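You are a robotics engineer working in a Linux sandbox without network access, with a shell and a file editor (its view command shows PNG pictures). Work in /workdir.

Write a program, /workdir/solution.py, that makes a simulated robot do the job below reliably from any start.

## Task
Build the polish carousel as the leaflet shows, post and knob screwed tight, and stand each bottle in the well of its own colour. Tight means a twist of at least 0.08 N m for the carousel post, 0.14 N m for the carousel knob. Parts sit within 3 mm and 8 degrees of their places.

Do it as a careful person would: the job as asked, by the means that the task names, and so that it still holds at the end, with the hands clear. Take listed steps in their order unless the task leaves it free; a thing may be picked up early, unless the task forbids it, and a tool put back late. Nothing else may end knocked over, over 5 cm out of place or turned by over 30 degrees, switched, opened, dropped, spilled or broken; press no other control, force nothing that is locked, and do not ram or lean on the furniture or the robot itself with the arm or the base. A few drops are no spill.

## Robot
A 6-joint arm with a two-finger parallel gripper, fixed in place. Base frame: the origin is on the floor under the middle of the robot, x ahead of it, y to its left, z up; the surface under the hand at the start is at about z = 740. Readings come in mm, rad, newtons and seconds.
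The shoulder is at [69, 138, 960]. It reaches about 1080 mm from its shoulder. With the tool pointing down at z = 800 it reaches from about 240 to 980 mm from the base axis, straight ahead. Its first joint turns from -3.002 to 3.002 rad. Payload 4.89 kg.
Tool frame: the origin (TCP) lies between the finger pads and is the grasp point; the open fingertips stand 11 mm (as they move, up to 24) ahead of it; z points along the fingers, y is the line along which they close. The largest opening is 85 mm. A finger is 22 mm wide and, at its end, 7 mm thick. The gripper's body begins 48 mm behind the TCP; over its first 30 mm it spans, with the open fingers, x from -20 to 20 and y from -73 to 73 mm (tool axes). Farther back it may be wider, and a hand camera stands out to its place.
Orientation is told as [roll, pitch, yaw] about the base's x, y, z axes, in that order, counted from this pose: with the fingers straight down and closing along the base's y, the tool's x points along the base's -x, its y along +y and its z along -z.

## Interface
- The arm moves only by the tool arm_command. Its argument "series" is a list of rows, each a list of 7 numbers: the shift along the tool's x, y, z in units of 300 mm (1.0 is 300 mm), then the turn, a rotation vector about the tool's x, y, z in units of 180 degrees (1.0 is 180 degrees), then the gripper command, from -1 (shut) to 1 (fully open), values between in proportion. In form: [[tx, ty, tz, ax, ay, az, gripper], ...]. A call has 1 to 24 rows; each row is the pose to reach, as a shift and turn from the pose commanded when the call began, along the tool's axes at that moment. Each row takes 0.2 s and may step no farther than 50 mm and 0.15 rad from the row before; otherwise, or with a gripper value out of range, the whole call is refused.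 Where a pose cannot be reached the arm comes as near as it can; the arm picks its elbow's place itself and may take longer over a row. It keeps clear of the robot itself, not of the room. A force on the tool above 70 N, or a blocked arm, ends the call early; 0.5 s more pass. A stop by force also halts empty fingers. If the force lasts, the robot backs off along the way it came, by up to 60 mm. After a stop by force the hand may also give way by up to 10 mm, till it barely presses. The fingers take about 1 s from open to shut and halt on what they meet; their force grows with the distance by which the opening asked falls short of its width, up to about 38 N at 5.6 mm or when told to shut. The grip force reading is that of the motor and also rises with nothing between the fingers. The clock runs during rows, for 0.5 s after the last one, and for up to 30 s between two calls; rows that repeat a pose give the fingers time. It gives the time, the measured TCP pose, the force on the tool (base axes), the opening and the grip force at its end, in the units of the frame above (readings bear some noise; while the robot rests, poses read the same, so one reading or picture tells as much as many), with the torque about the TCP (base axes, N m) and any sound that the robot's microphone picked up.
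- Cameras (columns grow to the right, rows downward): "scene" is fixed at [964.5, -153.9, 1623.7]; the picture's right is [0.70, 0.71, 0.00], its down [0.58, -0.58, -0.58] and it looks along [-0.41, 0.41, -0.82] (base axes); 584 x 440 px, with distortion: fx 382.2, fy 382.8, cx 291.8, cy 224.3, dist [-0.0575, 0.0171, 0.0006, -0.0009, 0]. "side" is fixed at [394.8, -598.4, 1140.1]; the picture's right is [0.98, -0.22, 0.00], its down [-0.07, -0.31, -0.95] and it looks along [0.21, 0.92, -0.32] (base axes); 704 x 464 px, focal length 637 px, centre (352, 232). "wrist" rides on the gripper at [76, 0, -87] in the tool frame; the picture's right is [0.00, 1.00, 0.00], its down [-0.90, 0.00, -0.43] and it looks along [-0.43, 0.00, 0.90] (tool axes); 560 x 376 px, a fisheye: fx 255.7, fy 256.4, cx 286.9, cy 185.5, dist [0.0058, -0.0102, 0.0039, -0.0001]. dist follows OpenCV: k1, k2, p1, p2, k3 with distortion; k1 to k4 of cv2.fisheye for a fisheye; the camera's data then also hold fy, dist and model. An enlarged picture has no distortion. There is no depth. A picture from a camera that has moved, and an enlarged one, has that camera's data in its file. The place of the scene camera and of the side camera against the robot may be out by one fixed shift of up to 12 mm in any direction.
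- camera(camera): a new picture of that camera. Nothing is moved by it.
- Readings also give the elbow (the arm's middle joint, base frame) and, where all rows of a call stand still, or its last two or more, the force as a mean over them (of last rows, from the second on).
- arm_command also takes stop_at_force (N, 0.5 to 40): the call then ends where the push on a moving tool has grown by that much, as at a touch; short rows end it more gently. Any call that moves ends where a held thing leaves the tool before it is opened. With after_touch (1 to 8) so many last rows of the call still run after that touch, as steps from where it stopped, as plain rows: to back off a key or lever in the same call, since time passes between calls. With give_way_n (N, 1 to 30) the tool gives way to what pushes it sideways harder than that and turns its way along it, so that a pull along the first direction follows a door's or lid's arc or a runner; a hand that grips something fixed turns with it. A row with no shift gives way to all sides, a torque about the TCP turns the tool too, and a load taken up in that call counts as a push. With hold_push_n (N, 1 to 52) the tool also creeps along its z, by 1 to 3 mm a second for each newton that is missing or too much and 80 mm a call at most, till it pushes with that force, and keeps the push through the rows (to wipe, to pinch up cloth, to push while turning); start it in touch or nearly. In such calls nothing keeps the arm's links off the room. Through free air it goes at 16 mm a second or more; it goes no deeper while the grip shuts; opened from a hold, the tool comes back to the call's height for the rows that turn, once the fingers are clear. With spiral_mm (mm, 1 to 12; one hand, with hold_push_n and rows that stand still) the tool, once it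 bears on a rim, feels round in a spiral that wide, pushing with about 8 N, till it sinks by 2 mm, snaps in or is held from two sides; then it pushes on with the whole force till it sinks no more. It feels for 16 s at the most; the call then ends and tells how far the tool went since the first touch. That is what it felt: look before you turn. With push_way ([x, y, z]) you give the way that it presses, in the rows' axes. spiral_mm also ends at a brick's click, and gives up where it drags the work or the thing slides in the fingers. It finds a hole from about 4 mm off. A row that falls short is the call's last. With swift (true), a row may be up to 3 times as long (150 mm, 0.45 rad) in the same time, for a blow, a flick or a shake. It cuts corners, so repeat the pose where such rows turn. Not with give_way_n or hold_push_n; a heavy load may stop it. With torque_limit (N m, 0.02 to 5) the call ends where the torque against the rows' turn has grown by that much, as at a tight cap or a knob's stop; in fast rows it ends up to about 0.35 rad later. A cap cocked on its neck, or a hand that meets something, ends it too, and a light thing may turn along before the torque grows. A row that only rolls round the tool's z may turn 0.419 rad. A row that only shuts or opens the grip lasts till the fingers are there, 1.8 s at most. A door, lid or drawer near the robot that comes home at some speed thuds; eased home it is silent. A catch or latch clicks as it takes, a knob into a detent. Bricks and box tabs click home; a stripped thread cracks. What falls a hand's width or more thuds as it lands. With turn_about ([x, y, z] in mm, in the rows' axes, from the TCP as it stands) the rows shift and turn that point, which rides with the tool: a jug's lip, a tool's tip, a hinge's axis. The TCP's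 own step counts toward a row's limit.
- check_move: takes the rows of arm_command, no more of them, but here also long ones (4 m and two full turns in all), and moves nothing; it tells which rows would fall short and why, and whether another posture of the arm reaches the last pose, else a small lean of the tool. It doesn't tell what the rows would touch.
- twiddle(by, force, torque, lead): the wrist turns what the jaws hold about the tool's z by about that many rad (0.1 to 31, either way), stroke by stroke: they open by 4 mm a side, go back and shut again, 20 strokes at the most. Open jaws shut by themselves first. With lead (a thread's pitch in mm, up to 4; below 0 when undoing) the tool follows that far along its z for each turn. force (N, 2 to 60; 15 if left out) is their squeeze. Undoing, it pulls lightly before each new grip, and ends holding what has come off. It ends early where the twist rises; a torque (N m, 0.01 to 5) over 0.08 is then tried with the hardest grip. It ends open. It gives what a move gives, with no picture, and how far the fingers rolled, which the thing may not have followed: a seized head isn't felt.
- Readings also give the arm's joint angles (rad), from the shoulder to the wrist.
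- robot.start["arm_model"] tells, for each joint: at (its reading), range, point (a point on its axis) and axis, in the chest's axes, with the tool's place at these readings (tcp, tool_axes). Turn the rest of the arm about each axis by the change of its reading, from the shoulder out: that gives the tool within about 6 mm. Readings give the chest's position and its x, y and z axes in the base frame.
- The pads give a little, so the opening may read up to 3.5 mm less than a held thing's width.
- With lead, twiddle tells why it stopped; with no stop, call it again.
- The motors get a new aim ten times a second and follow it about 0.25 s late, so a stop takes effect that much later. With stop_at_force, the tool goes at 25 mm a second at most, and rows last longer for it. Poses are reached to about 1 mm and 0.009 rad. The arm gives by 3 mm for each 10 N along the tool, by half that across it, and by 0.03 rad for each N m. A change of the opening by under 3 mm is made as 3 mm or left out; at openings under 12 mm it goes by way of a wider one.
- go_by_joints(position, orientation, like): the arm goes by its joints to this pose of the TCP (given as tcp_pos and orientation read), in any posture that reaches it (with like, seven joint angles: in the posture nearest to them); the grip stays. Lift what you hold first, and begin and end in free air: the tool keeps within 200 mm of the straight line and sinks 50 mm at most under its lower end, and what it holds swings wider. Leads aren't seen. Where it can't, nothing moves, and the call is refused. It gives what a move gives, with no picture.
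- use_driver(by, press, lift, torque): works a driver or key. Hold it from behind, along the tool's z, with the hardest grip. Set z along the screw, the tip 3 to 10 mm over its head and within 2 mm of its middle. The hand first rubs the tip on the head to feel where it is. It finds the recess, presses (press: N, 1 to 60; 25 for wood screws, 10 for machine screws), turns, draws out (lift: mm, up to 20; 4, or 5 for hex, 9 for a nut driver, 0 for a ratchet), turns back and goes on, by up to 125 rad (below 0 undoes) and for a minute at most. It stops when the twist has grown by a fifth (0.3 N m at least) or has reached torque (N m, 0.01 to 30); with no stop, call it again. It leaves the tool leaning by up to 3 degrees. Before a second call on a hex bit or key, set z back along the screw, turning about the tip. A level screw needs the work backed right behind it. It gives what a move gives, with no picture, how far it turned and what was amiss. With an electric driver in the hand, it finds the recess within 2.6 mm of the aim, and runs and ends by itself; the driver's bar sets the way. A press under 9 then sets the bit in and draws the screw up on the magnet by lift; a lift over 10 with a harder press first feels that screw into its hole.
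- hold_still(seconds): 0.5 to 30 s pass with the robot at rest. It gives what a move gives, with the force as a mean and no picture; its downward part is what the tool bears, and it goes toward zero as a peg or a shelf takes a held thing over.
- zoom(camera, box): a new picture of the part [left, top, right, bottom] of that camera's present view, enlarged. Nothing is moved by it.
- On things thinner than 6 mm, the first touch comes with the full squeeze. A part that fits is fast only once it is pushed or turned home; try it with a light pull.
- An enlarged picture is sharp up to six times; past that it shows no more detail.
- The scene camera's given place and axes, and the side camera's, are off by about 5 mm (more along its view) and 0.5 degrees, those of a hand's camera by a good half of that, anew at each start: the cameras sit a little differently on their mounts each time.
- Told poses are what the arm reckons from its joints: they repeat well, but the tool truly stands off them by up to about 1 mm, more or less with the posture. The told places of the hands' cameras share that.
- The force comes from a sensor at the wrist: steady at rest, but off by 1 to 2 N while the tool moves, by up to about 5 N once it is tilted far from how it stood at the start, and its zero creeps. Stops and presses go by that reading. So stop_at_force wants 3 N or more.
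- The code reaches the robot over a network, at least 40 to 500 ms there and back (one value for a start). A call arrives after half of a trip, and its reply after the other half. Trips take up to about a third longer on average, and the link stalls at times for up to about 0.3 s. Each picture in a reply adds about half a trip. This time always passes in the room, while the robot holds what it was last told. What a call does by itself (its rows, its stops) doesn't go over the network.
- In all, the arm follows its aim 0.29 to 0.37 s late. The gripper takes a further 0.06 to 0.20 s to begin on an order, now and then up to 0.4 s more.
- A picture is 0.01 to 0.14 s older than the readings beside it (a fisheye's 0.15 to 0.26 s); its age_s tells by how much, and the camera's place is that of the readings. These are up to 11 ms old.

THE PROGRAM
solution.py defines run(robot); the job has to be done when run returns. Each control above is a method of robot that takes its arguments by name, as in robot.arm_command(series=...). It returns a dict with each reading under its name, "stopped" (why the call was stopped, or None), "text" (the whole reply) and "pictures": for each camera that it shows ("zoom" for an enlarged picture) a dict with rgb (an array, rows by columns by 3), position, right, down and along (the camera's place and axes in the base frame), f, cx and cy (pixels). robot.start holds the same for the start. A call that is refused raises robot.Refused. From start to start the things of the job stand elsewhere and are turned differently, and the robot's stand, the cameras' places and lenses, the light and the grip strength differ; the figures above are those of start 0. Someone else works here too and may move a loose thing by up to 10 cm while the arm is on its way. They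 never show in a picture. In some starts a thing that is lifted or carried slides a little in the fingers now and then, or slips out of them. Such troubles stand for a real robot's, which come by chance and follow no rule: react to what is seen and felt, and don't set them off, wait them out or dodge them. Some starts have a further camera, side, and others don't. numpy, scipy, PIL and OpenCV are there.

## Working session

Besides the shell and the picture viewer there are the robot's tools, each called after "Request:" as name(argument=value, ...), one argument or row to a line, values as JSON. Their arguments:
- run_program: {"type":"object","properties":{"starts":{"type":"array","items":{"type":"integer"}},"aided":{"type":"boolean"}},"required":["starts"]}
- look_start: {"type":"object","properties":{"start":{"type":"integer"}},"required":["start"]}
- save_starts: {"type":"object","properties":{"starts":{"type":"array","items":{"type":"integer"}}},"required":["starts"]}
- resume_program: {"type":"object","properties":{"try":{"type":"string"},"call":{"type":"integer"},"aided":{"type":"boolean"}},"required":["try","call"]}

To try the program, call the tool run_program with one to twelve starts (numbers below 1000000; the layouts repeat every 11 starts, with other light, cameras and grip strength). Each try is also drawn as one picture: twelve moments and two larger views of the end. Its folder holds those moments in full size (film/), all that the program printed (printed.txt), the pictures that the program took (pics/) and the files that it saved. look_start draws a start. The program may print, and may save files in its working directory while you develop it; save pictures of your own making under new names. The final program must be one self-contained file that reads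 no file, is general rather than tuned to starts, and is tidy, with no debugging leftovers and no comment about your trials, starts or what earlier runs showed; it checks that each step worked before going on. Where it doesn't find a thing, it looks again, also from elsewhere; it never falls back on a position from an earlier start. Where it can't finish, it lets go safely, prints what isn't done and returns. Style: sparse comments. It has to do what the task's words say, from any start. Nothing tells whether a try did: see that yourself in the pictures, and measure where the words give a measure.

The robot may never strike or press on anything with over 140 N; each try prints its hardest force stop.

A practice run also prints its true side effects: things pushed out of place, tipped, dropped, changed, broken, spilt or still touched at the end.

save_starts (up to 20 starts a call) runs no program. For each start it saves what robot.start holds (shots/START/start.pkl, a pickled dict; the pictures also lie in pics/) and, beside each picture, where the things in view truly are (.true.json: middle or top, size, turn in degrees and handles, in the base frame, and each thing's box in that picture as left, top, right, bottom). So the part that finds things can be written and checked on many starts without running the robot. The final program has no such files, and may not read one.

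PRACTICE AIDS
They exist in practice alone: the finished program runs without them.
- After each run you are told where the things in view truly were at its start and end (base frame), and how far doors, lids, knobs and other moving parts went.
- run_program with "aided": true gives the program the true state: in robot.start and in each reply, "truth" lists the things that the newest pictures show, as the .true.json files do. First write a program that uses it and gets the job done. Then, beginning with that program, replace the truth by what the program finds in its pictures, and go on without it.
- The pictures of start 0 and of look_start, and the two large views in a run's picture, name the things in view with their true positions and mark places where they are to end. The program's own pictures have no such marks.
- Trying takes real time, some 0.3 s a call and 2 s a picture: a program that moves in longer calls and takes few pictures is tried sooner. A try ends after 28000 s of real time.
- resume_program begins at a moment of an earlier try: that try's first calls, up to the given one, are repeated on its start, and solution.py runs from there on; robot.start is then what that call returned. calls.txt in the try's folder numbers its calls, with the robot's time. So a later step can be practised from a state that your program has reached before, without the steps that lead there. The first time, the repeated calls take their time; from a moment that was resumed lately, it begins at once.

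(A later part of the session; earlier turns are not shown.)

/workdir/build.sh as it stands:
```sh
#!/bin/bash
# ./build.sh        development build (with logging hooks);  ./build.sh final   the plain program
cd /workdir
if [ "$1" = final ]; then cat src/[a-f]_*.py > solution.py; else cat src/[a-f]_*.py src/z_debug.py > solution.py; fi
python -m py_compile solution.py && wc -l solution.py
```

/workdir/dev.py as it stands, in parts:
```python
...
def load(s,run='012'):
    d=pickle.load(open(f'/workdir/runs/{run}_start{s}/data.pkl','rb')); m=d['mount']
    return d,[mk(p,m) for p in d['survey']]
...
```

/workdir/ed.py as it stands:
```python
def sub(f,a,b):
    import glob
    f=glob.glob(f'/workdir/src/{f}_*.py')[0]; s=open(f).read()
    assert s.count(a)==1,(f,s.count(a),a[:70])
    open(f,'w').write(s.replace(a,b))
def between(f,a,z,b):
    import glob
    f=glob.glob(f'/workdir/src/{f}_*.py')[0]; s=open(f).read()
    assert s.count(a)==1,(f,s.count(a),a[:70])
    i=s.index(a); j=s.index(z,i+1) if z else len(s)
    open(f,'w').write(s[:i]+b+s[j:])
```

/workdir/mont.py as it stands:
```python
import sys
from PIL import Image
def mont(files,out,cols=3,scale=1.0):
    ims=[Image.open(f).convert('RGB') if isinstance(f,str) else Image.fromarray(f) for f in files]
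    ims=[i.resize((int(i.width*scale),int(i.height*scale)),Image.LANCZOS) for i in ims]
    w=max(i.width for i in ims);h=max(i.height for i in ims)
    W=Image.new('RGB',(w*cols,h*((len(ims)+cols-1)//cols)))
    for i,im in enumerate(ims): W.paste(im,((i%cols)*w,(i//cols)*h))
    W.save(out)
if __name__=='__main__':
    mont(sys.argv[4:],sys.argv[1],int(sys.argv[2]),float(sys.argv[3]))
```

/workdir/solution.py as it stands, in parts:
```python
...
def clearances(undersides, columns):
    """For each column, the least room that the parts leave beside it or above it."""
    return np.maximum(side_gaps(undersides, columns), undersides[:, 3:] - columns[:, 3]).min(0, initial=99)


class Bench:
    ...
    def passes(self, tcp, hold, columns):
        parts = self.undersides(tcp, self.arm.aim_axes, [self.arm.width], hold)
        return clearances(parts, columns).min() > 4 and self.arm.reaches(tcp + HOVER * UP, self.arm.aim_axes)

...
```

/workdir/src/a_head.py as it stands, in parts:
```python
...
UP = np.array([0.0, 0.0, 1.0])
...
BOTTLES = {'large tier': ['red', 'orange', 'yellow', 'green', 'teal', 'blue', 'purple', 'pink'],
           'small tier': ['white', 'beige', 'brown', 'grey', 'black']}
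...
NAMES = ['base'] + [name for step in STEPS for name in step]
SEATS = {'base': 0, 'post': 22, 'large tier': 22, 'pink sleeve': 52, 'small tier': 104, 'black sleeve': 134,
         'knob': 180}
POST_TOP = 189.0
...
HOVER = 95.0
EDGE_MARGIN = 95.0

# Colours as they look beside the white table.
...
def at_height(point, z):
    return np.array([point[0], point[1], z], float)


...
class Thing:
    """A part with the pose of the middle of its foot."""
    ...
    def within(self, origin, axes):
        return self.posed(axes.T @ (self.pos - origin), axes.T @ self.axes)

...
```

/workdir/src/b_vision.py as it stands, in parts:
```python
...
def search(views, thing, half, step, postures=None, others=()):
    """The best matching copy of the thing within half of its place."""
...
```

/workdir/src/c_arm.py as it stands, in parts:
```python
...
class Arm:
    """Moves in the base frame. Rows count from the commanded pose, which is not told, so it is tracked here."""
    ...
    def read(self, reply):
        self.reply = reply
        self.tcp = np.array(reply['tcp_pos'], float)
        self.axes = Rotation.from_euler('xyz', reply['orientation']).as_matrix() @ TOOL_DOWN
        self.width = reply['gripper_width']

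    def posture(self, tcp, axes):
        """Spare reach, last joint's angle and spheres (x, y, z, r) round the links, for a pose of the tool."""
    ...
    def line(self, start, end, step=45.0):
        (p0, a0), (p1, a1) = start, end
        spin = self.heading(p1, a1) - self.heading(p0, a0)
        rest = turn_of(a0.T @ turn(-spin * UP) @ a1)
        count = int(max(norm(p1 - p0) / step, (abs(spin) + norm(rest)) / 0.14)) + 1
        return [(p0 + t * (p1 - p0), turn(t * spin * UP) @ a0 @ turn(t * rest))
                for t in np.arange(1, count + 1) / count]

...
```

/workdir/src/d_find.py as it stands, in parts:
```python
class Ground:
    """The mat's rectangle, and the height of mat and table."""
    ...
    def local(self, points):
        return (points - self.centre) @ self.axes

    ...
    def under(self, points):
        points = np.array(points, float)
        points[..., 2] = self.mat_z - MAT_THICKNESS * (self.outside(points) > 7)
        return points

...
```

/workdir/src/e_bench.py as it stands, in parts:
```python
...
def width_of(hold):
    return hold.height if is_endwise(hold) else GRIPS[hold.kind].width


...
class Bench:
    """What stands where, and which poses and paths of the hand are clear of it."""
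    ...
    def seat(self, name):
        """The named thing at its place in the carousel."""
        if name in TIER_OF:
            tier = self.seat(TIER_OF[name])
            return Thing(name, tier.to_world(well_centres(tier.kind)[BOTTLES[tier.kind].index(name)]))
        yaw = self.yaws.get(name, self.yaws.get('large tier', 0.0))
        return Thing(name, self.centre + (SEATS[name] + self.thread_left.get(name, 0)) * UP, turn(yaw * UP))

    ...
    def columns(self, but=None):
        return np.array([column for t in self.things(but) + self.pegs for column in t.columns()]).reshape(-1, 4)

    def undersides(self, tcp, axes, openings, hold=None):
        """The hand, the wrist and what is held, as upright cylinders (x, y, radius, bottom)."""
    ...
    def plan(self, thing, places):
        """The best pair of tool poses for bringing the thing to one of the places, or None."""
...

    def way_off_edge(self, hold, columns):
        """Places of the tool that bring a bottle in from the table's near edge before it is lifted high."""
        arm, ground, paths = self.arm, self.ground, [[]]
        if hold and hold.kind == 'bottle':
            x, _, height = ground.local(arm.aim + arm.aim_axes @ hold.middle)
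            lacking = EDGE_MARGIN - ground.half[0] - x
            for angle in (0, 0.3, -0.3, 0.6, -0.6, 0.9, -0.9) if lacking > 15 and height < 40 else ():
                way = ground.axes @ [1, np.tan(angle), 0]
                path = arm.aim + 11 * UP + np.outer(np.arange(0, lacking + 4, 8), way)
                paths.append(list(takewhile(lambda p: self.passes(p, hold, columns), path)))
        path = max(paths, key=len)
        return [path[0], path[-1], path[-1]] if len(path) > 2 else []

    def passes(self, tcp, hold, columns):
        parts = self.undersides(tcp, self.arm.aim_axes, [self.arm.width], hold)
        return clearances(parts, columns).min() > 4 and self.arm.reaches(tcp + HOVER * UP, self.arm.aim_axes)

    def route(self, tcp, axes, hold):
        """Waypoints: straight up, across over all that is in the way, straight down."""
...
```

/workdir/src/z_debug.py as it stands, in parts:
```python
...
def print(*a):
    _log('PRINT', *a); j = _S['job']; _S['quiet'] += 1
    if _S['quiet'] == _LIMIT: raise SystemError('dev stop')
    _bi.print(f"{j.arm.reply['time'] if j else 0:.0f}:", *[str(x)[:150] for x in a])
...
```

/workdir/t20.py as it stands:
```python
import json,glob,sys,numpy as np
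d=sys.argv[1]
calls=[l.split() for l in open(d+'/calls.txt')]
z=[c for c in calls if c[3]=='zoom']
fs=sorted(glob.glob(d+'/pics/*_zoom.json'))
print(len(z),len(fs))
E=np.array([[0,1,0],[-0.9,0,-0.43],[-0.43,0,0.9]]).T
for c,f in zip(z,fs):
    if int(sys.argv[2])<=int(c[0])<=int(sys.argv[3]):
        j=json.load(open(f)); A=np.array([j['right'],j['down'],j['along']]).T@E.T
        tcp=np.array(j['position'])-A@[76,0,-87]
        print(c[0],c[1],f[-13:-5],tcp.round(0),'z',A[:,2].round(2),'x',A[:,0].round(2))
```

View /workdir/pics/v.png

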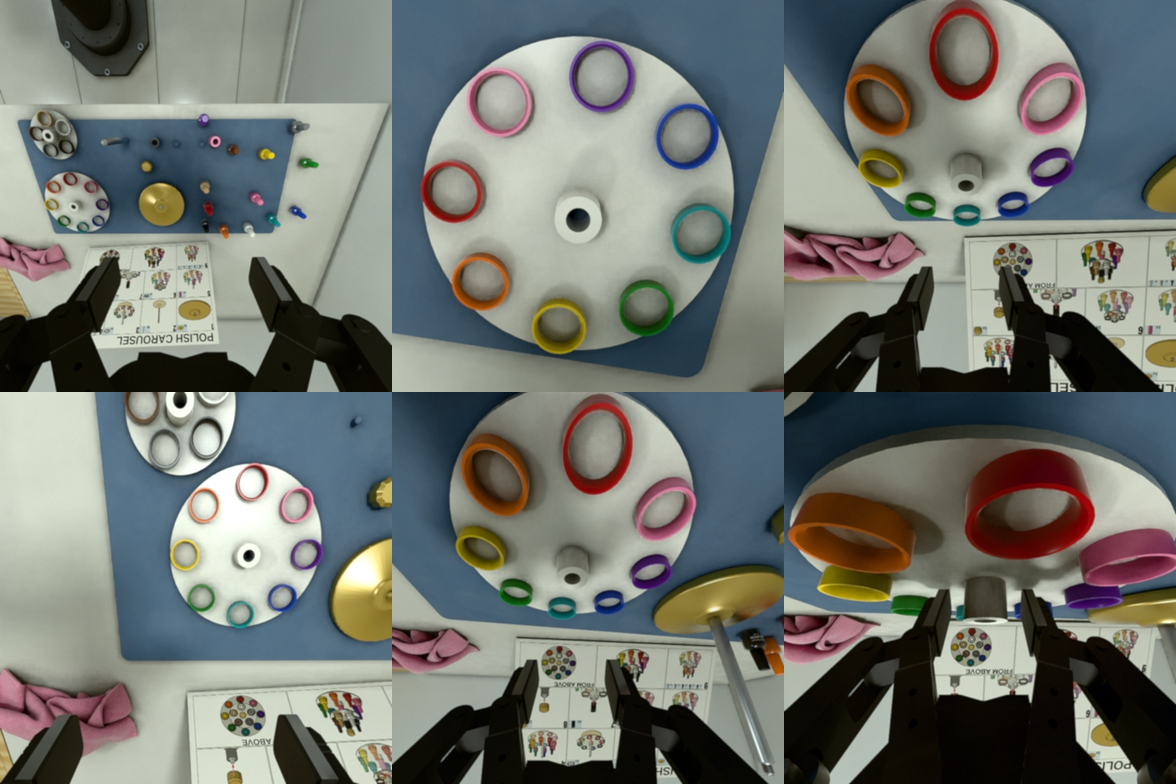

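```bash
cd /workdir && python - <<'E'
from ed import *
between('e','    def way_off_edge(','    def passes(','''    def way_off_edge(self, hold, columns):
        """Places of the tool that bring a thing that can roll in from the table's edge before it is lifted high."""
        arm, ground, paths = self.arm, self.ground, [[]]
        if hold and hold.kind not in BOTTLES:
            x = ground.local(arm.aim + arm.aim_axes @ hold.middle)[0]
            lacking = EDGE_MARGIN + hold.height / 2 - ground.half[0] - x
            lift = LOW_CARRY + ground.mat_z - self.undersides(arm.aim, arm.aim_axes, [arm.width], hold)[:, 3].min()
            for angle in (0, 0.3, -0.3, 0.6, -0.6, 0.9, -0.9) if lacking > 15 and lift > 5 else ():
                way = ground.axes @ [1, np.tan(angle), 0]
                path = arm.aim + lift * UP + np.outer(np.arange(0, lacking + 4, 8), way)
                paths.append(list(takewhile(lambda p: self.passes(p, hold, columns), path)))
        path = max(paths, key=len)
        return [path[0], path[0], path[-1], path[-1]] if len(path) > 2 else []

''')
sub('a','EDGE_MARGIN = 95.0\n','EDGE_MARGIN = 65.0\nLOW_CARRY = 16.0\n')
E
cat > t25.py <<'E'
from dev import *
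import re,sys
class R: start=pickle.load(open('shots/100/start.pkl','rb'))
arm=Arm(R); done=set()
for f in sorted(glob.glob('runs/02[2-6]_*/log.txt'))[::-1]:
    s=int(re.search(r'start(\d+)',f)[1])
    if s%11 in done: continue
    done.add(s%11); T=open(f).read()
    m=re.search(r'bearings mat \[(.*?)\] \[(.*?)\]',T); g=Ground.__new__(Ground); g.centre=np.array(m[1].split(),float); g.half=np.array(m[2].split(),float); g.axes=np.eye(3); g.mat_z=g.centre[2]=746
    st=next(l for l in T.split('\n') if 'STOCK' in l)
    b=Bench(arm,g); b.placed=['base']; b.centre=at_height(np.array(re.search(r'centre \[(.*?)\]',st)[1].split(),float),746)
    for n,p,ly in re.findall(r'[;\]] ([a-z ]+) \[([-\d. ]+)\] [\d.]+( LYING)?',st):
        b.loose[n]=Thing(n,g.under(np.array(p.split(),float)))
    b.pegs=[Thing('peg',t.pos) for t in b.loose.values() if t.kind in('post','pink sleeve','black sleeve')]
    out=[]
    for n in NAMES[1:]:
        if n not in b.loose: continue
        t=b.loose[n]
        if n=='large tier': b.yaws[n]=0
        p=b.plan(t,[b.seat(n)]) if g.local(t.pos)[0]<-20 and n not in BOTTLES else None
        del b.loose[n]
        if p:
            arm.aim,arm.aim_axes=p.take; hold=t.within(*p.take); arm.width=width_of(hold)
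            w=b.way_off_edge(hold,b.columns())
            way=b.route(p.put[0]+(POST_TOP+20-SEATS[n] if 'sleeve' in n else 30)*UP,p.put[1],hold); poses=[(arm.aim,arm.aim_axes)]
            for q in way: poses+=arm.line(poses[-1],q)
            sp=min(arm.posture(*q)[0] for q in poses)
            if t.kind!='bottle' or w or sp<6: out.append(f"{n} {g.local(t.pos)[0]+g.half[0]:.0f}{(w[-1]-arm.aim).round().astype(int) if w else '-'}{' SPARE %.0f'%sp if sp<6 else ''}")
        b.placed.append(n)
    print(s%11,'; '.join(out))
E
python t25.py
```

```text
0 post 52[ 96 -66  16]; yellow 70[32  0 22]; purple 66[32  0 16]; pink 51[48  0 16]; pink sleeve 67[24  0 16]; knob 121-
10 post 51[96  0 16]; purple 4[ 96 -30  16]; pink sleeve 54[40  0 16]; black sleeve 56[32  0 16]; knob 119-; brown 75[24  0 16]; grey 22[80  0 16]
9 post 50[96  0 16]; pink 34[64  0 22]; pink sleeve 64[24  0 16]; black sleeve 60[24  0 16]; knob 106-; brown 18[80  0 16]
8 post 50[96  0 16]; green 74[24  0 16]; purple 64[32  0 16]; pink sleeve 60[32  0 16]; black sleeve 47[40 27 16]; knob 95-; brown 17[80  0 16]
5 post 51[96  0 16]; green 47[56  0 16]; teal 83[16  0 22]; pink sleeve 51[40  0 16]; black sleeve 52[ 32 -10  16]; knob 96-
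2 post 52[ 96 -30  16]; blue 58[40  0 22]; purple 7[96 30 16]; pink sleeve 128-; black sleeve 41[48 15 16]; knob 97-; brown 49[48  0 16]; grey 64[32  0 16]
1 post 51[ 96 -30  16]; purple 43[56  0 16]; pink sleeve 60[32  0 16]; grey 66[32  0 22]
7 post 51[96  0 16]; yellow 48[ 48 -15  22]; green 52[48  0 16]; pink sleeve 62[32  0 16]; black sleeve 67[24  0 16]; knob 132-
6 post 52[96  0 16]; red 70[32  0 16]; green 65[32  0 16]; teal 63[40  0 16]; purple 80[16  0 16]; pink sleeve 51[40  0 16]; black sleeve 80-; knob 123-; grey 59[40  0 22]
4 post 52[96 30 16]; teal 44[56  0 22]; purple 13[ 88 -27  16]; pink sleeve 127-; black sleeve 62[16  0 16]; grey 51[48  0 16]
3 post 51[ 96 -30  16]; pink 60[40  0 16]; pink sleeve 123-; black sleeve 55[ 32 -10  16]; white 20[80  0 22]
```

```bash
cd /workdir && python - <<'E'
from ed import *
sub('e',"clearances(parts, columns).min() > 4 and","clearances(parts, columns).min() > 5.5 and")
E
python t25.py | cut -c1-60; ./build.sh final; awk 'length>120' solution.py | wc -l
```

```text
0 post 52[ 96 -66  16]; yellow 70[32  0 22]; purple 66[32  0
10 post 51[96  0 16]; purple 4[ 96 -30  16]; pink sleeve 54[
9 post 50[96  0 16]; pink 34[64  0 22]; pink sleeve 64[24  0
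8 post 50[96  0 16]; green 74[24  0 16]; purple 64[32  0 16]
5 post 51[96  0 16]; green 47[56  0 16]; teal 83[16  0 22]; 
2 post 52[ 96 -30  16]; blue 58[40  0 22]; purple 7[96 30 16
1 post 51[ 96 -30  16]; purple 43[56  0 16]; pink sleeve 60[
7 post 51[96  0 16]; yellow 48[ 48 -33  22]; green 52[48  0 
6 post 52[96  0 16]; red 70[32  0 16]; green 65[32  0 16]; t
4 post 52[96 30 16]; teal 44[56  0 22]; purple 13[ 88 -27  1
3 post 51[ 96 -30  16]; pink 60[40  0 16]; pink sleeve 123-;
1522 solution.py
0
```

Request:
run_program(
  starts=[111,114,115,116,117,118,119,120],
)

```text
start 111: the program ran to its end; ended at 1263 s after 477 calls; force stops 0; side effects: none; picture: runs/030_start111/film.png
truly, at the start (base frame, mm): red lacquer middle [394.0, 369.0, 780.0], turned -70.0 degrees; orange lacquer middle [586.0, 640.0, 780.0], turned -62.0 degrees; yellow lacquer middle [587.0, 880.0, 774.0], turned 118.0 degrees; green lacquer middle [434.0, 733.0, 780.0], turned 68.0 degrees; teal lacquer middle [365.0, 772.0, 780.0], turned -13.0 degrees; blue lacquer middle [469.0, 876.0, 754.0], turned 0.0 degrees; purple lacquer middle [322.0, 606.0, 780.0], turned -109.0 degrees; pink lacquer middle [374.0, 712.0, 780.0], turned -154.0 degrees; large tier middle [512.0, 178.0, 761.0], turned -90.0 degrees; white lacquer middle [548.0, 796.0, 780.0], turned -118.0 degrees; beige lacquer middle [425.0, 551.0, 780.0], turned -42.0 degrees; brown lacquer middle [474.0, 630.0, 780.0], turned -84.0 degrees; grey lacquer middle [345.0, 881.0, 774.0], turned -4.0 degrees; black lacquer middle [572.0, 548.0, 780.0], turned -91.0 degrees; small tier middle [321.0, 175.0, 761.0], turned -162.0 degrees; pink sleeve middle [339.0, 461.0, 772.0], turned -179.0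 degrees
truly, at the end (base frame, mm): red lacquer middle [438.0, 441.0, 807.0], turned -63.0 degrees; orange lacquer middle [459.0, 386.0, 807.0], turned -24.0 degrees; yellow lacquer middle [514.0, 363.0, 807.0], turned 159.0 degrees; green lacquer middle [570.0, 383.0, 807.0], turned 27.0 degrees; teal lacquer middle [593.0, 440.0, 807.0], turned -42.0 degrees; blue lacquer middle [572.0, 494.0, 807.0], turned 13.0 degrees; purple lacquer middle [517.0, 518.0, 807.0], turned -110.0 degrees; pink lacquer middle [461.0, 497.0, 807.0], turned -133.0 degrees; large tier middle [515.0, 440.0, 783.0], turned -91.0 degrees; white lacquer middle [476.0, 439.0, 889.0], turned -168.0 degrees; beige lacquer middle [503.0, 401.0, 889.0], turned 129.0 degrees; brown lacquer middle [549.0, 417.0, 889.0], turned 26.0 degrees; grey lacquer middle [547.0, 463.0, 889.0], turned 79.0 degrees; black lacquer middle [502.0, 478.0, 889.0], turned -48.0 degrees; small tier middle [515.0, 440.0, 865.0], turned -89.0 degrees; pink sleeve middle [515.0, 440.0, 824.0], turned -173.0 degrees
the carousel is built, post and knob are tight, and all bottles stand in their wells

start 114: the program ran to its end; ended at 1351 s after 473 calls; force stops 0; side effects: none; picture: runs/030_start114/film.png
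truly, at the start (base frame, mm): red lacquer middle [597.0, 477.0, 780.0], turned -115.0 degrees; orange lacquer middle [715.0, 456.0, 780.0], turned 12.0 degrees; yellow lacquer middle [503.0, 756.0, 774.0], turned -53.0 degrees; green lacquer middle [625.0, 611.0, 780.0], turned -17.0 degrees; teal lacquer middle [422.0, 775.0, 754.0], turned 8.0 degrees; blue lacquer middle [564.0, 775.0, 774.0], turned -117.0 degrees; purple lacquer middle [392.0, 304.0, 780.0], turned 125.0 degrees; pink lacquer middle [667.0, 774.0, 774.0], turned 18.0 degrees; large tier middle [612.0, 78.0, 761.0], turned -90.0 degrees; white lacquer middle [675.0, 609.0, 780.0], turned -115.0 degrees; beige lacquer middle [487.0, 460.0, 780.0], turned -80.0 degrees; brown lacquer middle [597.0, 543.0, 780.0], turned -91.0 degrees; grey lacquer middle [429.0, 647.0, 780.0], turned 13.0 degrees; black lacquer middle [660.0, 447.0, 780.0], turned -137.0 degrees; small tier middle [414.0, 79.0, 761.0], turned 1.0 degrees; pink sleeve middle [505.0, 245.0, 772.0], turned 146.0 degrees
truly, at the end (base frame, mm): red lacquer middle [537.0, 341.0, 807.0], turned -136.0 degrees; orange lacquer middle [560.0, 286.0, 807.0], turned 91.0 degrees; yellow lacquer middle [614.0, 262.0, 807.0], turned -54.0 degrees; green lacquer middle [669.0, 285.0, 807.0], turned -37.0 degrees; teal lacquer middle [693.0, 339.0, 807.0], turned 13.0 degrees; blue lacquer middle [671.0, 395.0, 807.0], turned 134.0 degrees; purple lacquer middle [616.0, 419.0, 807.0], turned 135.0 degrees; pink lacquer middle [561.0, 396.0, 807.0], turned -61.0 degrees; large tier middle [615.0, 340.0, 783.0], turned -91.0 degrees; white lacquer middle [575.0, 341.0, 889.0], turned -155.0 degrees; beige lacquer middle [603.0, 302.0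, 889.0], turned -39.0 degrees; brown lacquer middle [647.0, 315.0, 889.0], turned 28.0 degrees; grey lacquer middle [648.0, 364.0, 889.0], turned -178.0 degrees; black lacquer middle [604.0, 377.0, 889.0], turned 123.0 degrees; small tier middle [615.0, 340.0, 865.0], turned -91.0 degrees; pink sleeve middle [615.0, 340.0, 824.0], turned 136.0 degrees
the carousel is built, post and knob are tight, and all bottles stand in their wells

start 115: the program ran to its end; ended at 1386 s after 519 calls; force stops 0; side effects: none; picture: runs/030_start115/film.png
truly, at the start (base frame, mm): red lacquer middle [497.0, 477.0, 780.0], turned -115.0 degrees; orange lacquer middle [575.0, 543.0, 780.0], turned -78.0 degrees; yellow lacquer middle [486.0, 609.0, 780.0], turned 6.0 degrees; green lacquer middle [327.0, 647.0, 780.0], turned 40.0 degrees; teal lacquer middle [363.0, 756.0, 774.0], turned -66.0 degrees; blue lacquer middle [373.0, 699.0, 780.0], turned 108.0 degrees; purple lacquer middle [419.0, 543.0, 780.0], turned -93.0 degrees; pink lacquer middle [440.0, 753.0, 774.0], turned 179.0 degrees; large tier middle [512.0, 78.0, 761.0], turned -90.0 degrees; white lacquer middle [574.0, 775.0, 774.0], turned -34.0 degrees; beige lacquer middle [388.0, 495.0, 780.0], turned 25.0 degrees; brown lacquer middle [497.0, 543.0, 780.0], turned -91.0 degrees; grey lacquer middle [516.0, 682.0, 780.0], turned 115.0 degrees; black lacquer middle [566.0, 479.0, 780.0], turned -81.0 degrees; small tier middle [314.0, 60.0, 761.0], turned 58.0 degrees; pink sleeve middle [330.0, 358.0, 772.0], turned 26.0 degrees
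truly, at the end (base frame, mm): red lacquer middle [437.0, 341.0, 807.0], turned -115.0 degrees; orange lacquer middle [459.0, 286.0, 807.0], turned -35.0 degrees; yellow lacquer middle [512.0, 261.0, 807.0], turned -84.0 degrees; green lacquer middle [569.0, 283.0, 807.0], turned -10.0 degrees; teal lacquer middle [593.0, 338.0, 807.0], turned -96.0 degrees; blue lacquer middle [572.0, 393.0, 807.0], turned 58.0 degrees; purple lacquer middle [517.0, 418.0, 807.0], turned -93.0 degrees; pink lacquer middle [461.0, 396.0, 807.0], turned -166.0 degrees; large tier middle [515.0, 340.0, 783.0], turned -91.0 degrees; white lacquer middle [476.0, 341.0, 889.0], turned -84.0 degrees; beige lacquer middle [503.0, 303.0, 889.0], turned -126.0 degrees; brown lacquer middle [547.0, 316.0, 889.0], turned 28.0 degrees; grey lacquer middle [547.0, 364.0, 889.0], turned 124.0 degrees; black lacquer middle [502.0, 378.0, 889.0], turned -11.0 degrees; small tier middle [515.0, 340.0, 865.0], turned -90.0 degrees; pink sleeve middle [515.0, 340.0, 824.0], turned 16.0 degrees
stopped in row 4: the held thing left the tool; the commanded pose is now the measured one
the knob is not where it was
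the carousel is built, post and knob are tight, and all bottles stand in their wells

start 116: the program ran to its end; ended at 1449 s after 546 calls; force stops 0; side effects: none; picture: runs/030_start116/film.png
truly, at the start (base frame, mm): red lacquer middle [448.0, 380.0, 780.0], turned -94.0 degrees; orange lacquer middle [675.0, 493.0, 780.0], turned -78.0 degrees; yellow lacquer middle [573.0, 550.0, 780.0], turned -4.0 degrees; green lacquer middle [444.0, 572.0, 780.0], turned 178.0 degrees; teal lacquer middle [441.0, 625.0, 780.0], turned -67.0 degrees; blue lacquer middle [493.0, 728.0, 774.0], turned 61.0 degrees; purple lacquer middle [458.0, 455.0, 780.0], turned -75.0 degrees; pink lacquer middle [649.0, 683.0, 774.0], turned -24.0 degrees; large tier middle [612.0, 28.0, 761.0], turned -90.0 degrees; white lacquer middle [532.0, 719.0, 755.0], turned -172.0 degrees; beige lacquer middle [561.0, 427.0, 780.0], turned -50.0 degrees; brown lacquer middle [552.0, 480.0, 780.0], turned 99.0 degrees; grey lacquer middle [437.0, 710.0, 774.0], turned 28.0 degrees; black lacquer middle [651.0, 422.0, 780.0], turned 36.0 degrees; small tier middle [446.0, 40.0, 761.0], turned -90.0 degrees; pink sleeve middle [429.0, 315.0, 772.0], turned 1.0 degrees
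truly, at the end (base frame, mm): red lacquer middle [537.0, 293.0, 807.0], turned -94.0 degrees; orange lacquer middle [558.0, 237.0, 807.0], turned -30.0 degrees; yellow lacquer middle [613.0, 212.0, 807.0], turned -86.0 degrees; green lacquer middle [668.0, 234.0, 807.0], turned -102.0 degrees; teal lacquer middle [693.0, 289.0, 807.0], turned -57.0 degrees; blue lacquer middle [671.0, 344.0, 807.0], turned 62.0 degrees; purple lacquer middle [616.0, 369.0, 807.0], turned -76.0 degrees; pink lacquer middle [561.0, 347.0, 807.0], turned -34.0 degrees; large tier middle [615.0, 290.0, 783.0], turned -91.0 degrees; white lacquer middle [575.0, 291.0, 889.0], turned -102.0 degrees; beige lacquer middle [603.0, 253.0, 889.0], turned -61.0 degrees; brown lacquer middle [648.0, 266.0, 889.0], turned 49.0 degrees; grey lacquer middle [648.0, 313.0, 889.0], turned -159.0 degrees; black lacquer middle [604.0, 329.0, 889.0], turned 96.0 degrees; small tier middle [615.0, 290.0, 865.0], turned -91.0 degrees; pink sleeve middle [615.0, 290.0, 824.0], turned 79.0 degrees
the arm fell short of its pose
stopped in row 8: the held thing left the tool; the commanded pose is now the measured one
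the carousel is built, post and knob are tight, and all bottles stand in their wells

start 117: the program ran to its end; ended at 1766 s after 638 calls; force stops 0; side effects: none; picture: runs/030_start117/film.png
truly, at the start (base frame, mm): red lacquer middle [597.0, 427.0, 780.0], turned -115.0 degrees; orange lacquer middle [716.0, 490.0, 780.0], turned -61.0 degrees; yellow lacquer middle [427.0, 728.0, 774.0], turned 7.0 degrees; green lacquer middle [431.0, 564.0, 780.0], turned 1.0 degrees; teal lacquer middle [589.0, 711.0, 774.0], turned -178.0 degrees; blue lacquer middle [651.0, 703.0, 774.0], turned 42.0 degrees; purple lacquer middle [545.0, 493.0, 780.0], turned -160.0 degrees; pink lacquer middle [496.0, 619.0, 780.0], turned 71.0 degrees; large tier middle [612.0, 28.0, 761.0], turned -90.0 degrees; white lacquer middle [652.0, 574.0, 780.0], turned 120.0 degrees; beige lacquer middle [504.0, 253.0, 780.0], turned -76.0 degrees; brown lacquer middle [597.0, 493.0, 780.0], turned -91.0 degrees; grey lacquer middle [492.0, 742.0, 774.0], turned 118.0 degrees; black lacquer middle [675.0, 427.0, 780.0], turned -67.0 degrees; small tier middle [440.0, 2.0, 761.0], turned -178.0 degrees; pink sleeve middle [441.0, 298.0, 772.0], turned -120.0 degrees
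truly, at the end (base frame, mm): red lacquer middle [538.0, 290.0, 807.0], turned -135.0 degrees; orange lacquer middle [560.0, 236.0, 807.0], turned 18.0 degrees; yellow lacquer middle [615.0, 212.0, 807.0], turned -3.0 degrees; green lacquer middle [671.0, 234.0, 807.0], turned -39.0 degrees; teal lacquer middle [694.0, 290.0, 807.0], turned 169.0 degrees; blue lacquer middle [670.0, 345.0, 807.0], turned -72.0 degrees; purple lacquer middle [616.0, 369.0, 807.0], turned -151.0 degrees; pink lacquer middle [561.0, 346.0, 807.0], turned 40.0 degrees; large tier middle [616.0, 290.0, 783.0], turned -90.0 degrees; white lacquer middle [576.0, 291.0, 889.0], turned 90.0 degrees; beige lacquer middle [603.0, 253.0, 889.0], turned -6.0 degrees; brown lacquer middle [648.0, 267.0, 889.0], turned -141.0 degrees; grey lacquer middle [648.0, 313.0, 889.0], turned -71.0 degrees; black lacquer middle [604.0, 328.0, 889.0], turned 12.0 degrees; small tier middle [616.0, 290.0, 865.0], turned -90.0 degrees; pink sleeve middle [616.0, 290.0, 824.0], turned -151.0 degrees
stopped in row 7: the held thing left the tool; the commanded pose is now the measured one
the post does not go into its place
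stopped in row 5: the held thing left the tool; the commanded pose is now the measured one
stopped in row 5: the held thing left the tool; the commanded pose is now the measured one
the carousel is built, post and knob are tight, and all bottles stand in their wells

start 118: the program ran to its end; ended at 1117 s after 410 calls; force stops 0; side effects: none; picture: runs/030_start118/film.png
truly, at the start (base frame, mm): red lacquer middle [537.0, 477.0, 780.0], turned 29.0 degrees; orange lacquer middle [768.0, 583.0, 774.0], turned -115.0 degrees; yellow lacquer middle [519.0, 614.0, 780.0], turned -47.0 degrees; green lacquer middle [404.0, 615.0, 780.0], turned 32.0 degrees; teal lacquer middle [461.0, 708.0, 780.0], turned 152.0 degrees; blue lacquer middle [626.0, 744.0, 774.0], turned 37.0 degrees; purple lacquer middle [394.0, 516.0, 780.0], turned -168.0 degrees; pink lacquer middle [475.0, 787.0, 774.0], turned 171.0 degrees; large tier middle [562.0, 78.0, 761.0], turned -90.0 degrees; white lacquer middle [601.0, 616.0, 780.0], turned 97.0 degrees; beige lacquer middle [449.0, 418.0, 780.0], turned -98.0 degrees; brown lacquer middle [347.0, 351.0, 780.0], turned 82.0 degrees; grey lacquer middle [550.0, 763.0, 774.0], turned -11.0 degrees; black lacquer middle [625.0, 477.0, 780.0], turned -67.0 degrees; small tier middle [373.0, 118.0, 761.0], turned 7.0 degrees; pink sleeve middle [390.0, 390.0, 772.0], turned -90.0 degrees
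truly, at the end (base frame, mm): red lacquer middle [487.0, 341.0, 807.0], turned 38.0 degrees; orange lacquer middle [511.0, 285.0, 807.0], turned -84.0 degrees; yellow lacquer middle [565.0, 262.0, 807.0], turned -46.0 degrees; green lacquer middle [621.0, 286.0, 807.0], turned -8.0 degrees; teal lacquer middle [643.0, 341.0, 807.0], turned 132.0 degrees; blue lacquer middle [620.0, 396.0, 807.0], turned -63.0 degrees; purple lacquer middle [565.0, 418.0, 807.0], turned -167.0 degrees; pink lacquer middle [510.0, 396.0, 807.0], turned 132.0 degrees; large tier middle [565.0, 340.0, 783.0], turned -90.0 degrees; white lacquer middle [526.0, 340.0, 889.0], turned 57.0 degrees; beige lacquer middle [553.0, 303.0, 889.0], turned -59.0 degrees; brown lacquer middle [598.0, 317.0, 889.0], turned -158.0 degrees; grey lacquer middle [597.0, 365.0, 889.0], turned 69.0 degrees; black lacquer middle [553.0, 378.0, 889.0], turned 12.0 degrees; small tier middle [565.0, 341.0, 865.0], turned -90.0 degrees; pink sleeve middle [565.0, 341.0, 824.0], turned -89.0 degrees
the carousel is built, post and knob are tight, and all bottles stand in their wells

start 119: the program ran to its end; ended at 1325 s after 471 calls; force stops 0; side effects: none; picture: runs/030_start119/film.png
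truly, at the start (base frame, mm): red lacquer middle [587.0, 443.0, 780.0], turned -74.0 degrees; orange lacquer middle [711.0, 478.0, 780.0], turned 109.0 degrees; yellow lacquer middle [465.0, 545.0, 780.0], turned -174.0 degrees; green lacquer middle [642.0, 561.0, 780.0], turned 89.0 degrees; teal lacquer middle [562.0, 647.0, 780.0], turned -38.0 degrees; blue lacquer middle [621.0, 700.0, 774.0], turned -97.0 degrees; purple lacquer middle [487.0, 480.0, 780.0], turned 153.0 degrees; pink lacquer middle [414.0, 713.0, 774.0], turned 44.0 degrees; large tier middle [612.0, 28.0, 761.0], turned -90.0 degrees; white lacquer middle [538.0, 715.0, 774.0], turned -74.0 degrees; beige lacquer middle [552.0, 390.0, 780.0], turned 11.0 degrees; brown lacquer middle [398.0, 358.0, 780.0], turned -22.0 degrees; grey lacquer middle [660.0, 611.0, 780.0], turned -157.0 degrees; black lacquer middle [644.0, 398.0, 780.0], turned -88.0 degrees; small tier middle [418.0, -9.0, 761.0], turned 101.0 degrees; pink sleeve middle [444.0, 240.0, 772.0], turned -179.0 degrees
truly, at the end (base frame, mm): red lacquer middle [538.0, 293.0, 807.0], turned -65.0 degrees; orange lacquer middle [558.0, 238.0, 807.0], turned -172.0 degrees; yellow lacquer middle [613.0, 213.0, 807.0], turned -175.0 degrees; green lacquer middle [669.0, 233.0, 807.0], turned 58.0 degrees; teal lacquer middle [693.0, 288.0, 807.0], turned -39.0 degrees; blue lacquer middle [672.0, 344.0, 807.0], turned -128.0 degrees; purple lacquer middle [618.0, 368.0, 807.0], turned 143.0 degrees; pink lacquer middle [562.0, 347.0, 807.0], turned 4.0 degrees; large tier middle [615.0, 290.0, 783.0], turned -92.0 degrees; white lacquer middle [576.0, 290.0, 889.0], turned -124.0 degrees; beige lacquer middle [602.0,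 253.0, 889.0], turned -119.0 degrees; brown lacquer middle [647.0, 266.0, 889.0], turned -72.0 degrees; grey lacquer middle [648.0, 314.0, 889.0], turned 24.0 degrees; black lacquer middle [604.0, 328.0, 889.0], turned 162.0 degrees; small tier middle [615.0, 290.0, 865.0], turned -91.0 degrees; pink sleeve middle [615.0, 290.0, 824.0], turned 158.0 degrees
the large tier is not where it was
the carousel is built, post and knob are tight, and all bottles stand in their wells

start 120: the program ran to its end; ended at 1304 s after 454 calls; force stops 0; side effects: none; picture: runs/030_start120/film.png
truly, at the start (base frame, mm): red lacquer middle [717.0, 484.0, 780.0], turned -5.0 degrees; orange lacquer middle [794.0, 537.0, 780.0], turned 20.0 degrees; yellow lacquer middle [565.0, 629.0, 780.0], turned 37.0 degrees; green lacquer middle [589.0, 750.0, 774.0], turned 133.0 degrees; teal lacquer middle [756.0, 685.0, 780.0], turned 160.0 degrees; blue lacquer middle [733.0, 757.0, 774.0], turned 9.0 degrees; purple lacquer middle [484.0, 461.0, 780.0], turned -158.0 degrees; pink lacquer middle [687.0, 622.0, 780.0], turned 170.0 degrees; large tier middle [712.0, 78.0, 761.0], turned -90.0 degrees; white lacquer middle [788.0, 615.0, 780.0], turned 19.0 degrees; beige lacquer middle [653.0, 471.0, 780.0], turned -70.0 degrees; brown lacquer middle [554.0, 542.0, 780.0], turned -151.0 degrees; grey lacquer middle [501.0, 699.0, 780.0], turned -136.0 degrees; black lacquer middle [775.0, 477.0, 780.0], turned -67.0 degrees; small tier middle [519.0, 62.0, 761.0], turned -151.0 degrees; pink sleeve middle [533.0, 490.0, 772.0], turned -147.0 degrees
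truly, at the end (base frame, mm): red lacquer middle [638.0, 340.0, 807.0], turned 5.0 degrees; orange lacquer middle [661.0, 286.0, 807.0], turned 17.0 degrees; yellow lacquer middle [716.0, 262.0, 807.0], turned -43.0 degrees; green lacquer middle [771.0, 285.0, 807.0], turned 143.0 degrees; teal lacquer middle [793.0, 341.0, 807.0], turned -125.0 degrees; blue lacquer middle [770.0, 396.0, 807.0], turned -81.0 degrees; purple lacquer middle [716.0, 418.0, 807.0], turned -156.0 degrees; pink lacquer middle [661.0, 396.0, 807.0], turned 140.0 degrees; large tier middle [715.0, 340.0, 783.0], turned -90.0 degrees; white lacquer middle [674.0, 340.0, 889.0], turned -11.0 degrees; beige lacquer middle [703.0, 301.0, 889.0], turned 20.0 degrees; brown lacquer middle [748.0, 317.0, 889.0], turned -42.0 degrees; grey lacquer middle [748.0, 364.0, 889.0], turned 33.0 degrees; black lacquer middle [703.0, 378.0, 889.0], turned -167.0 degrees; small tier middle [715.0, 340.0, 865.0], turned -90.0 degrees; pink sleeve middle [715.0, 340.0, 824.0], turned -166.0 degrees
the hand met something on its way to the large tier
the carousel is built, post and knob are tight, and all bottles stand in their wells
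```

```bash
cd /workdir; for s in 115 116 117 120; do echo $s; grep "hold_still\|twiddle" runs/030_start$s/calls.txt | awk '{printf "%s %s; ", $1,substr($4,1,3)}'; echo; done
```

```text
115
54 twi; 55 hol; 58 twi; 59 hol; 191 hol; 192 hol; 368 hol; 413 twi; 414 hol; 417 twi; 418 hol; 421 twi; 422 hol; 516 hol; 
116
56 twi; 57 hol; 60 twi; 61 hol; 181 hol; 182 hol; 240 hol; 241 hol; 404 twi; 405 hol; 408 twi; 409 hol; 412 twi; 413 hol; 543 hol; 
117
49 hol; 50 hol; 136 hol; 173 twi; 174 hol; 177 twi; 178 hol; 331 hol; 332 hol; 383 hol; 384 hol; 529 twi; 530 hol; 533 twi; 534 hol; 537 twi; 538 hol; 541 twi; 542 hol; 635 hol; 
120
63 twi; 64 hol; 67 twi; 68 hol; 81 hol; 346 twi; 347 hol; 350 twi; 351 hol; 354 twi; 355 hol; 451 hol; 
```

```bash
cd /workdir && c() { sed -n $2,$3p runs/030_start$1/calls.txt | awk '{printf "%s %s %s; ", $1,$2,substr($4,1,3)}'; echo; }; python t20.py runs/030_start116 168 190; c 116 172 186; python t20.py runs/030_start116 208 240; echo; python t20.py runs/030_start120 76 80;  python t20.py runs/030_start120 110 119; echo; python t20.py runs/030_start117 44 49; python t20.py runs/030_start117 78 137;  python t20.py runs/030_start117 160 175
```

```text
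178 178
168 467.5 195_zoom [671. 234. 857.] z [ 0. -0. -1.] x [-0.98 -0.17 -0.  ]
169 468.0 196_zoom [671. 234. 857.] z [ 0. -0. -1.] x [-0.98 -0.17 -0.  ]
176 477.7 203_zoom [671. 235. 857.] z [ 0.  0. -1.] x [-0.98 -0.17 -0.  ]
177 478.2 204_zoom [671. 235. 857.] z [ 0.  0. -1.] x [-0.98 -0.17 -0.  ]
184 491.3 211_zoom [439. 572. 829.] z [-0.01  0.   -1.  ] x [-0. -1. -0.]
172 472.8 arm; 173 474.5 arm; 174 475.9 arm; 175 477.4 arm; 176 477.7 zoo; 177 478.2 zoo; 178 480.0 arm; 179 481.4 arm; 180 482.9 arm; 181 484.1 hol; 182 485.4 hol; 183 491.1 arm; 184 491.3 zoo; 185 494.9 arm; 186 496.4 arm; 
178 178
209 538.3 238_zoom [ 616.   92. 1058.] z [-0.01  0.   -1.  ] x [-1.   -0.    0.01]
211 541.8 240_zoom [ 467.   12. 1059.] z [-0.01  0.   -1.  ] x [-1.   -0.    0.01]
213 545.5 242_zoom [ 617.  -68. 1058.] z [-0.01  0.   -1.  ] x [-1.   -0.    0.01]
215 549.0 245_zoom [ 467. -147. 1059.] z [-0.01  0.   -1.  ] x [-1.   -0.    0.01]
218 578.9 249_zoom [446. 587. 903.] z [-0.01 -0.   -1.  ] x [ 0.18 -0.98  0.  ]
221 584.6 252_zoom [447. 587. 807.] z [-0.01 -0.   -1.  ] x [ 0.18 -0.98  0.  ]
225 594.7 256_zoom [669. 234. 865.] z [-0.01 -0.01 -1.  ] x [ 0.98 -0.17 -0.  ]
226 595.2 257_zoom [669. 234. 865.] z [-0.01 -0.01 -1.  ] x [ 0.98 -0.17 -0.  ]
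232 606.1 263_zoom [669. 234. 860.] z [-0.01 -0.01 -1.  ] x [ 0.98 -0.17 -0.  ]
234 613.7 266_zoom [440. 624. 902.] z [-0.  0. -1.] x [-0.64 -0.76 -0.  ]
237 619.4 269_zoom [440. 624. 808.] z [-0.  0. -1.] x [-0.64 -0.76 -0.  ]

148 148
76 277.1 096_zoom [707. 382. 970.] z [ 0.64  0.   -0.76] x [-0.76 -0.   -0.64]
78 282.5 098_zoom [705.  79. 870.] z [ 0.64  0.   -0.76] x [-0.76 -0.   -0.64]
148 148
111 379.6 135_zoom [716. 300. 971.] z [ 0.63  0.11 -0.76] x [-0.75 -0.13 -0.64]
113 383.1 137_zoom [701. 378. 970.] z [ 0.63  0.11 -0.76] x [-0.75 -0.13 -0.64]
115 388.4 139_zoom [694. 142. 871.] z [ 0.63  0.11 -0.76] x [-0.75 -0.13 -0.64]
118 394.8 143_zoom [694. 142. 776.] z [ 0.63  0.11 -0.76] x [-0.75 -0.13 -0.64]

204 204
46 144.4 059_zoom [429. 205. 889.] z [-0.  0. -1.] x [-0.98 -0.17  0.  ]
204 204
79 243.9 099_zoom [400. 210. 983.] z [ 0.21 -0.04 -0.97] x [-0.96  0.17 -0.21]
82 250.1 102_zoom [401. 208. 887.] z [ 0.21 -0.04 -0.97] x [-0.96  0.17 -0.21]
85 257.9 106_zoom [615. 289. 940.] z [-0.  0. -1.] x [-1.  0.  0.]
86 258.8 107_zoom [615. 289. 940.] z [-0.  0. -1.] x [-1.  0.  0.]
91 268.8 112_zoom [613. 289. 933.] z [-0.04  0.01 -1.  ] x [-1.    0.    0.04]
97 278.8 119_zoom [615. 290. 933.] z [ 0.04 -0.   -1.  ] x [-1.    0.   -0.04]
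103 288.4 126_zoom [614. 290. 932.] z [ 0.  0. -1.] x [-1.  0. -0.]
109 298.4 132_zoom [615. 288. 933.] z [-0.04  0.01 -1.  ] x [-1.    0.    0.04]
115 308.5 139_zoom [614. 288. 933.] z [ 0.04  0.   -1.  ] x [-1.    0.   -0.04]
121 318.0 145_zoom [616. 291. 933.] z [-0.    0.01 -1.  ] x [-1.  0.  0.]
127 327.8 152_zoom [614. 292. 932.] z [ 0.04 -0.   -1.  ] x [-1.    0.   -0.04]
135 341.3 161_zoom [615. 287. 934.] z [ 0.08  0.01 -0.99] x [-0.99  0.   -0.08]
204 204
160 392.3 188_zoom [ 465.  729. 1059.] z [-0. -0. -1.] x [-1. -0.  0.]
162 428.0 191_zoom [614. 289. 943.] z [ 0.03  0.03 -1.  ] x [-0.86 -0.5  -0.04]
163 428.9 192_zoom [614. 289. 943.] z [ 0.03  0.03 -1.  ] x [-0.86 -0.5  -0.04]
168 436.8 197_zoom [616. 290. 934.] z [ 0.  0. -1.] x [-0.86 -0.5  -0.  ]
175 497.8 205_zoom [614. 290. 915.] z [ 0.03  0.02 -1.  ] x [-0.99 -0.08 -0.04]
```

```bash
cd /workdir && python t20.py runs/030_start116 140 167; sed -n 150,190p runs/030_start116/calls.txt | awk '{printf "%s %s %s; ", $1,$2,substr($4,1,3)}'; python - <<'E'
from dev import *
from PIL import Image
fs=sorted(glob.glob('runs/030_start116/pics/*_zoom.png')); fs=[f for f in fs if 170<=int(f[-12:-9])<=211 or int(f[-12:-9])==249][-12:]; print([f[-12:-9] for f in fs])
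mont([np.array(Image.open(f).convert('RGB')) for f in fs],'pics/v.png',4,.55)
E
```

```text
178 178
142 420.9 167_zoom [615. 212. 866.] z [-0. -0. -1.] x [-0.76  0.64 -0.  ]
143 421.5 168_zoom [615. 212. 866.] z [-0. -0. -1.] x [-0.76  0.64 -0.  ]
150 433.9 175_zoom [614. 212. 859.] z [ 0. -0. -1.] x [-0.76  0.64 -0.  ]
152 441.9 177_zoom [443. 572. 903.] z [ 0. -0. -1.] x [-0.5  -0.86 -0.  ]
155 447.5 181_zoom [443. 571. 808.] z [ 0. -0. -1.] x [-0.5  -0.86 -0.  ]
159 457.3 185_zoom [669. 234. 866.] z [-0.   -0.01 -1.  ] x [-0.98 -0.18  0.  ]
160 457.8 186_zoom [669. 234. 866.] z [-0.   -0.01 -1.  ] x [-0.98 -0.18  0.  ]
161 458.3 187_zoom [669. 234. 866.] z [-0.   -0.01 -1.  ] x [-0.98 -0.18  0.  ]
150 433.9 zoo; 151 441.6 arm; 152 441.9 zoo; 153 443.8 arm; 154 447.3 arm; 155 447.5 zoo; 156 449.6 arm; 157 455.5 arm; 158 457.0 arm; 159 457.3 zoo; 160 457.8 zoo; 161 458.3 zoo; 162 460.0 arm; 163 461.5 arm; 164 463.0 arm; 165 464.5 arm; 166 465.8 arm; 167 467.3 arm; 168 467.5 zoo; 169 468.0 zoo; 170 469.8 arm; 171 471.2 arm; 172 472.8 arm; 173 474.5 arm; 174 475.9 arm; 175 477.4 arm; 176 477.7 zoo; 177 478.2 zoo; 178 480.0 arm; 179 481.4 arm; 180 482.9 arm; 181 484.1 hol; 182 485.4 hol; 183 491.1 arm; 184 491.3 zoo; 185 494.9 arm; 186 496.4 arm; 187 497.7 arm; 188 500.7 arm; 189 502.4 arm; 190 504.1 arm; ['175', '177', '181', '185', '186', '187', '195', '196', '203', '204', '211', '249']
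```

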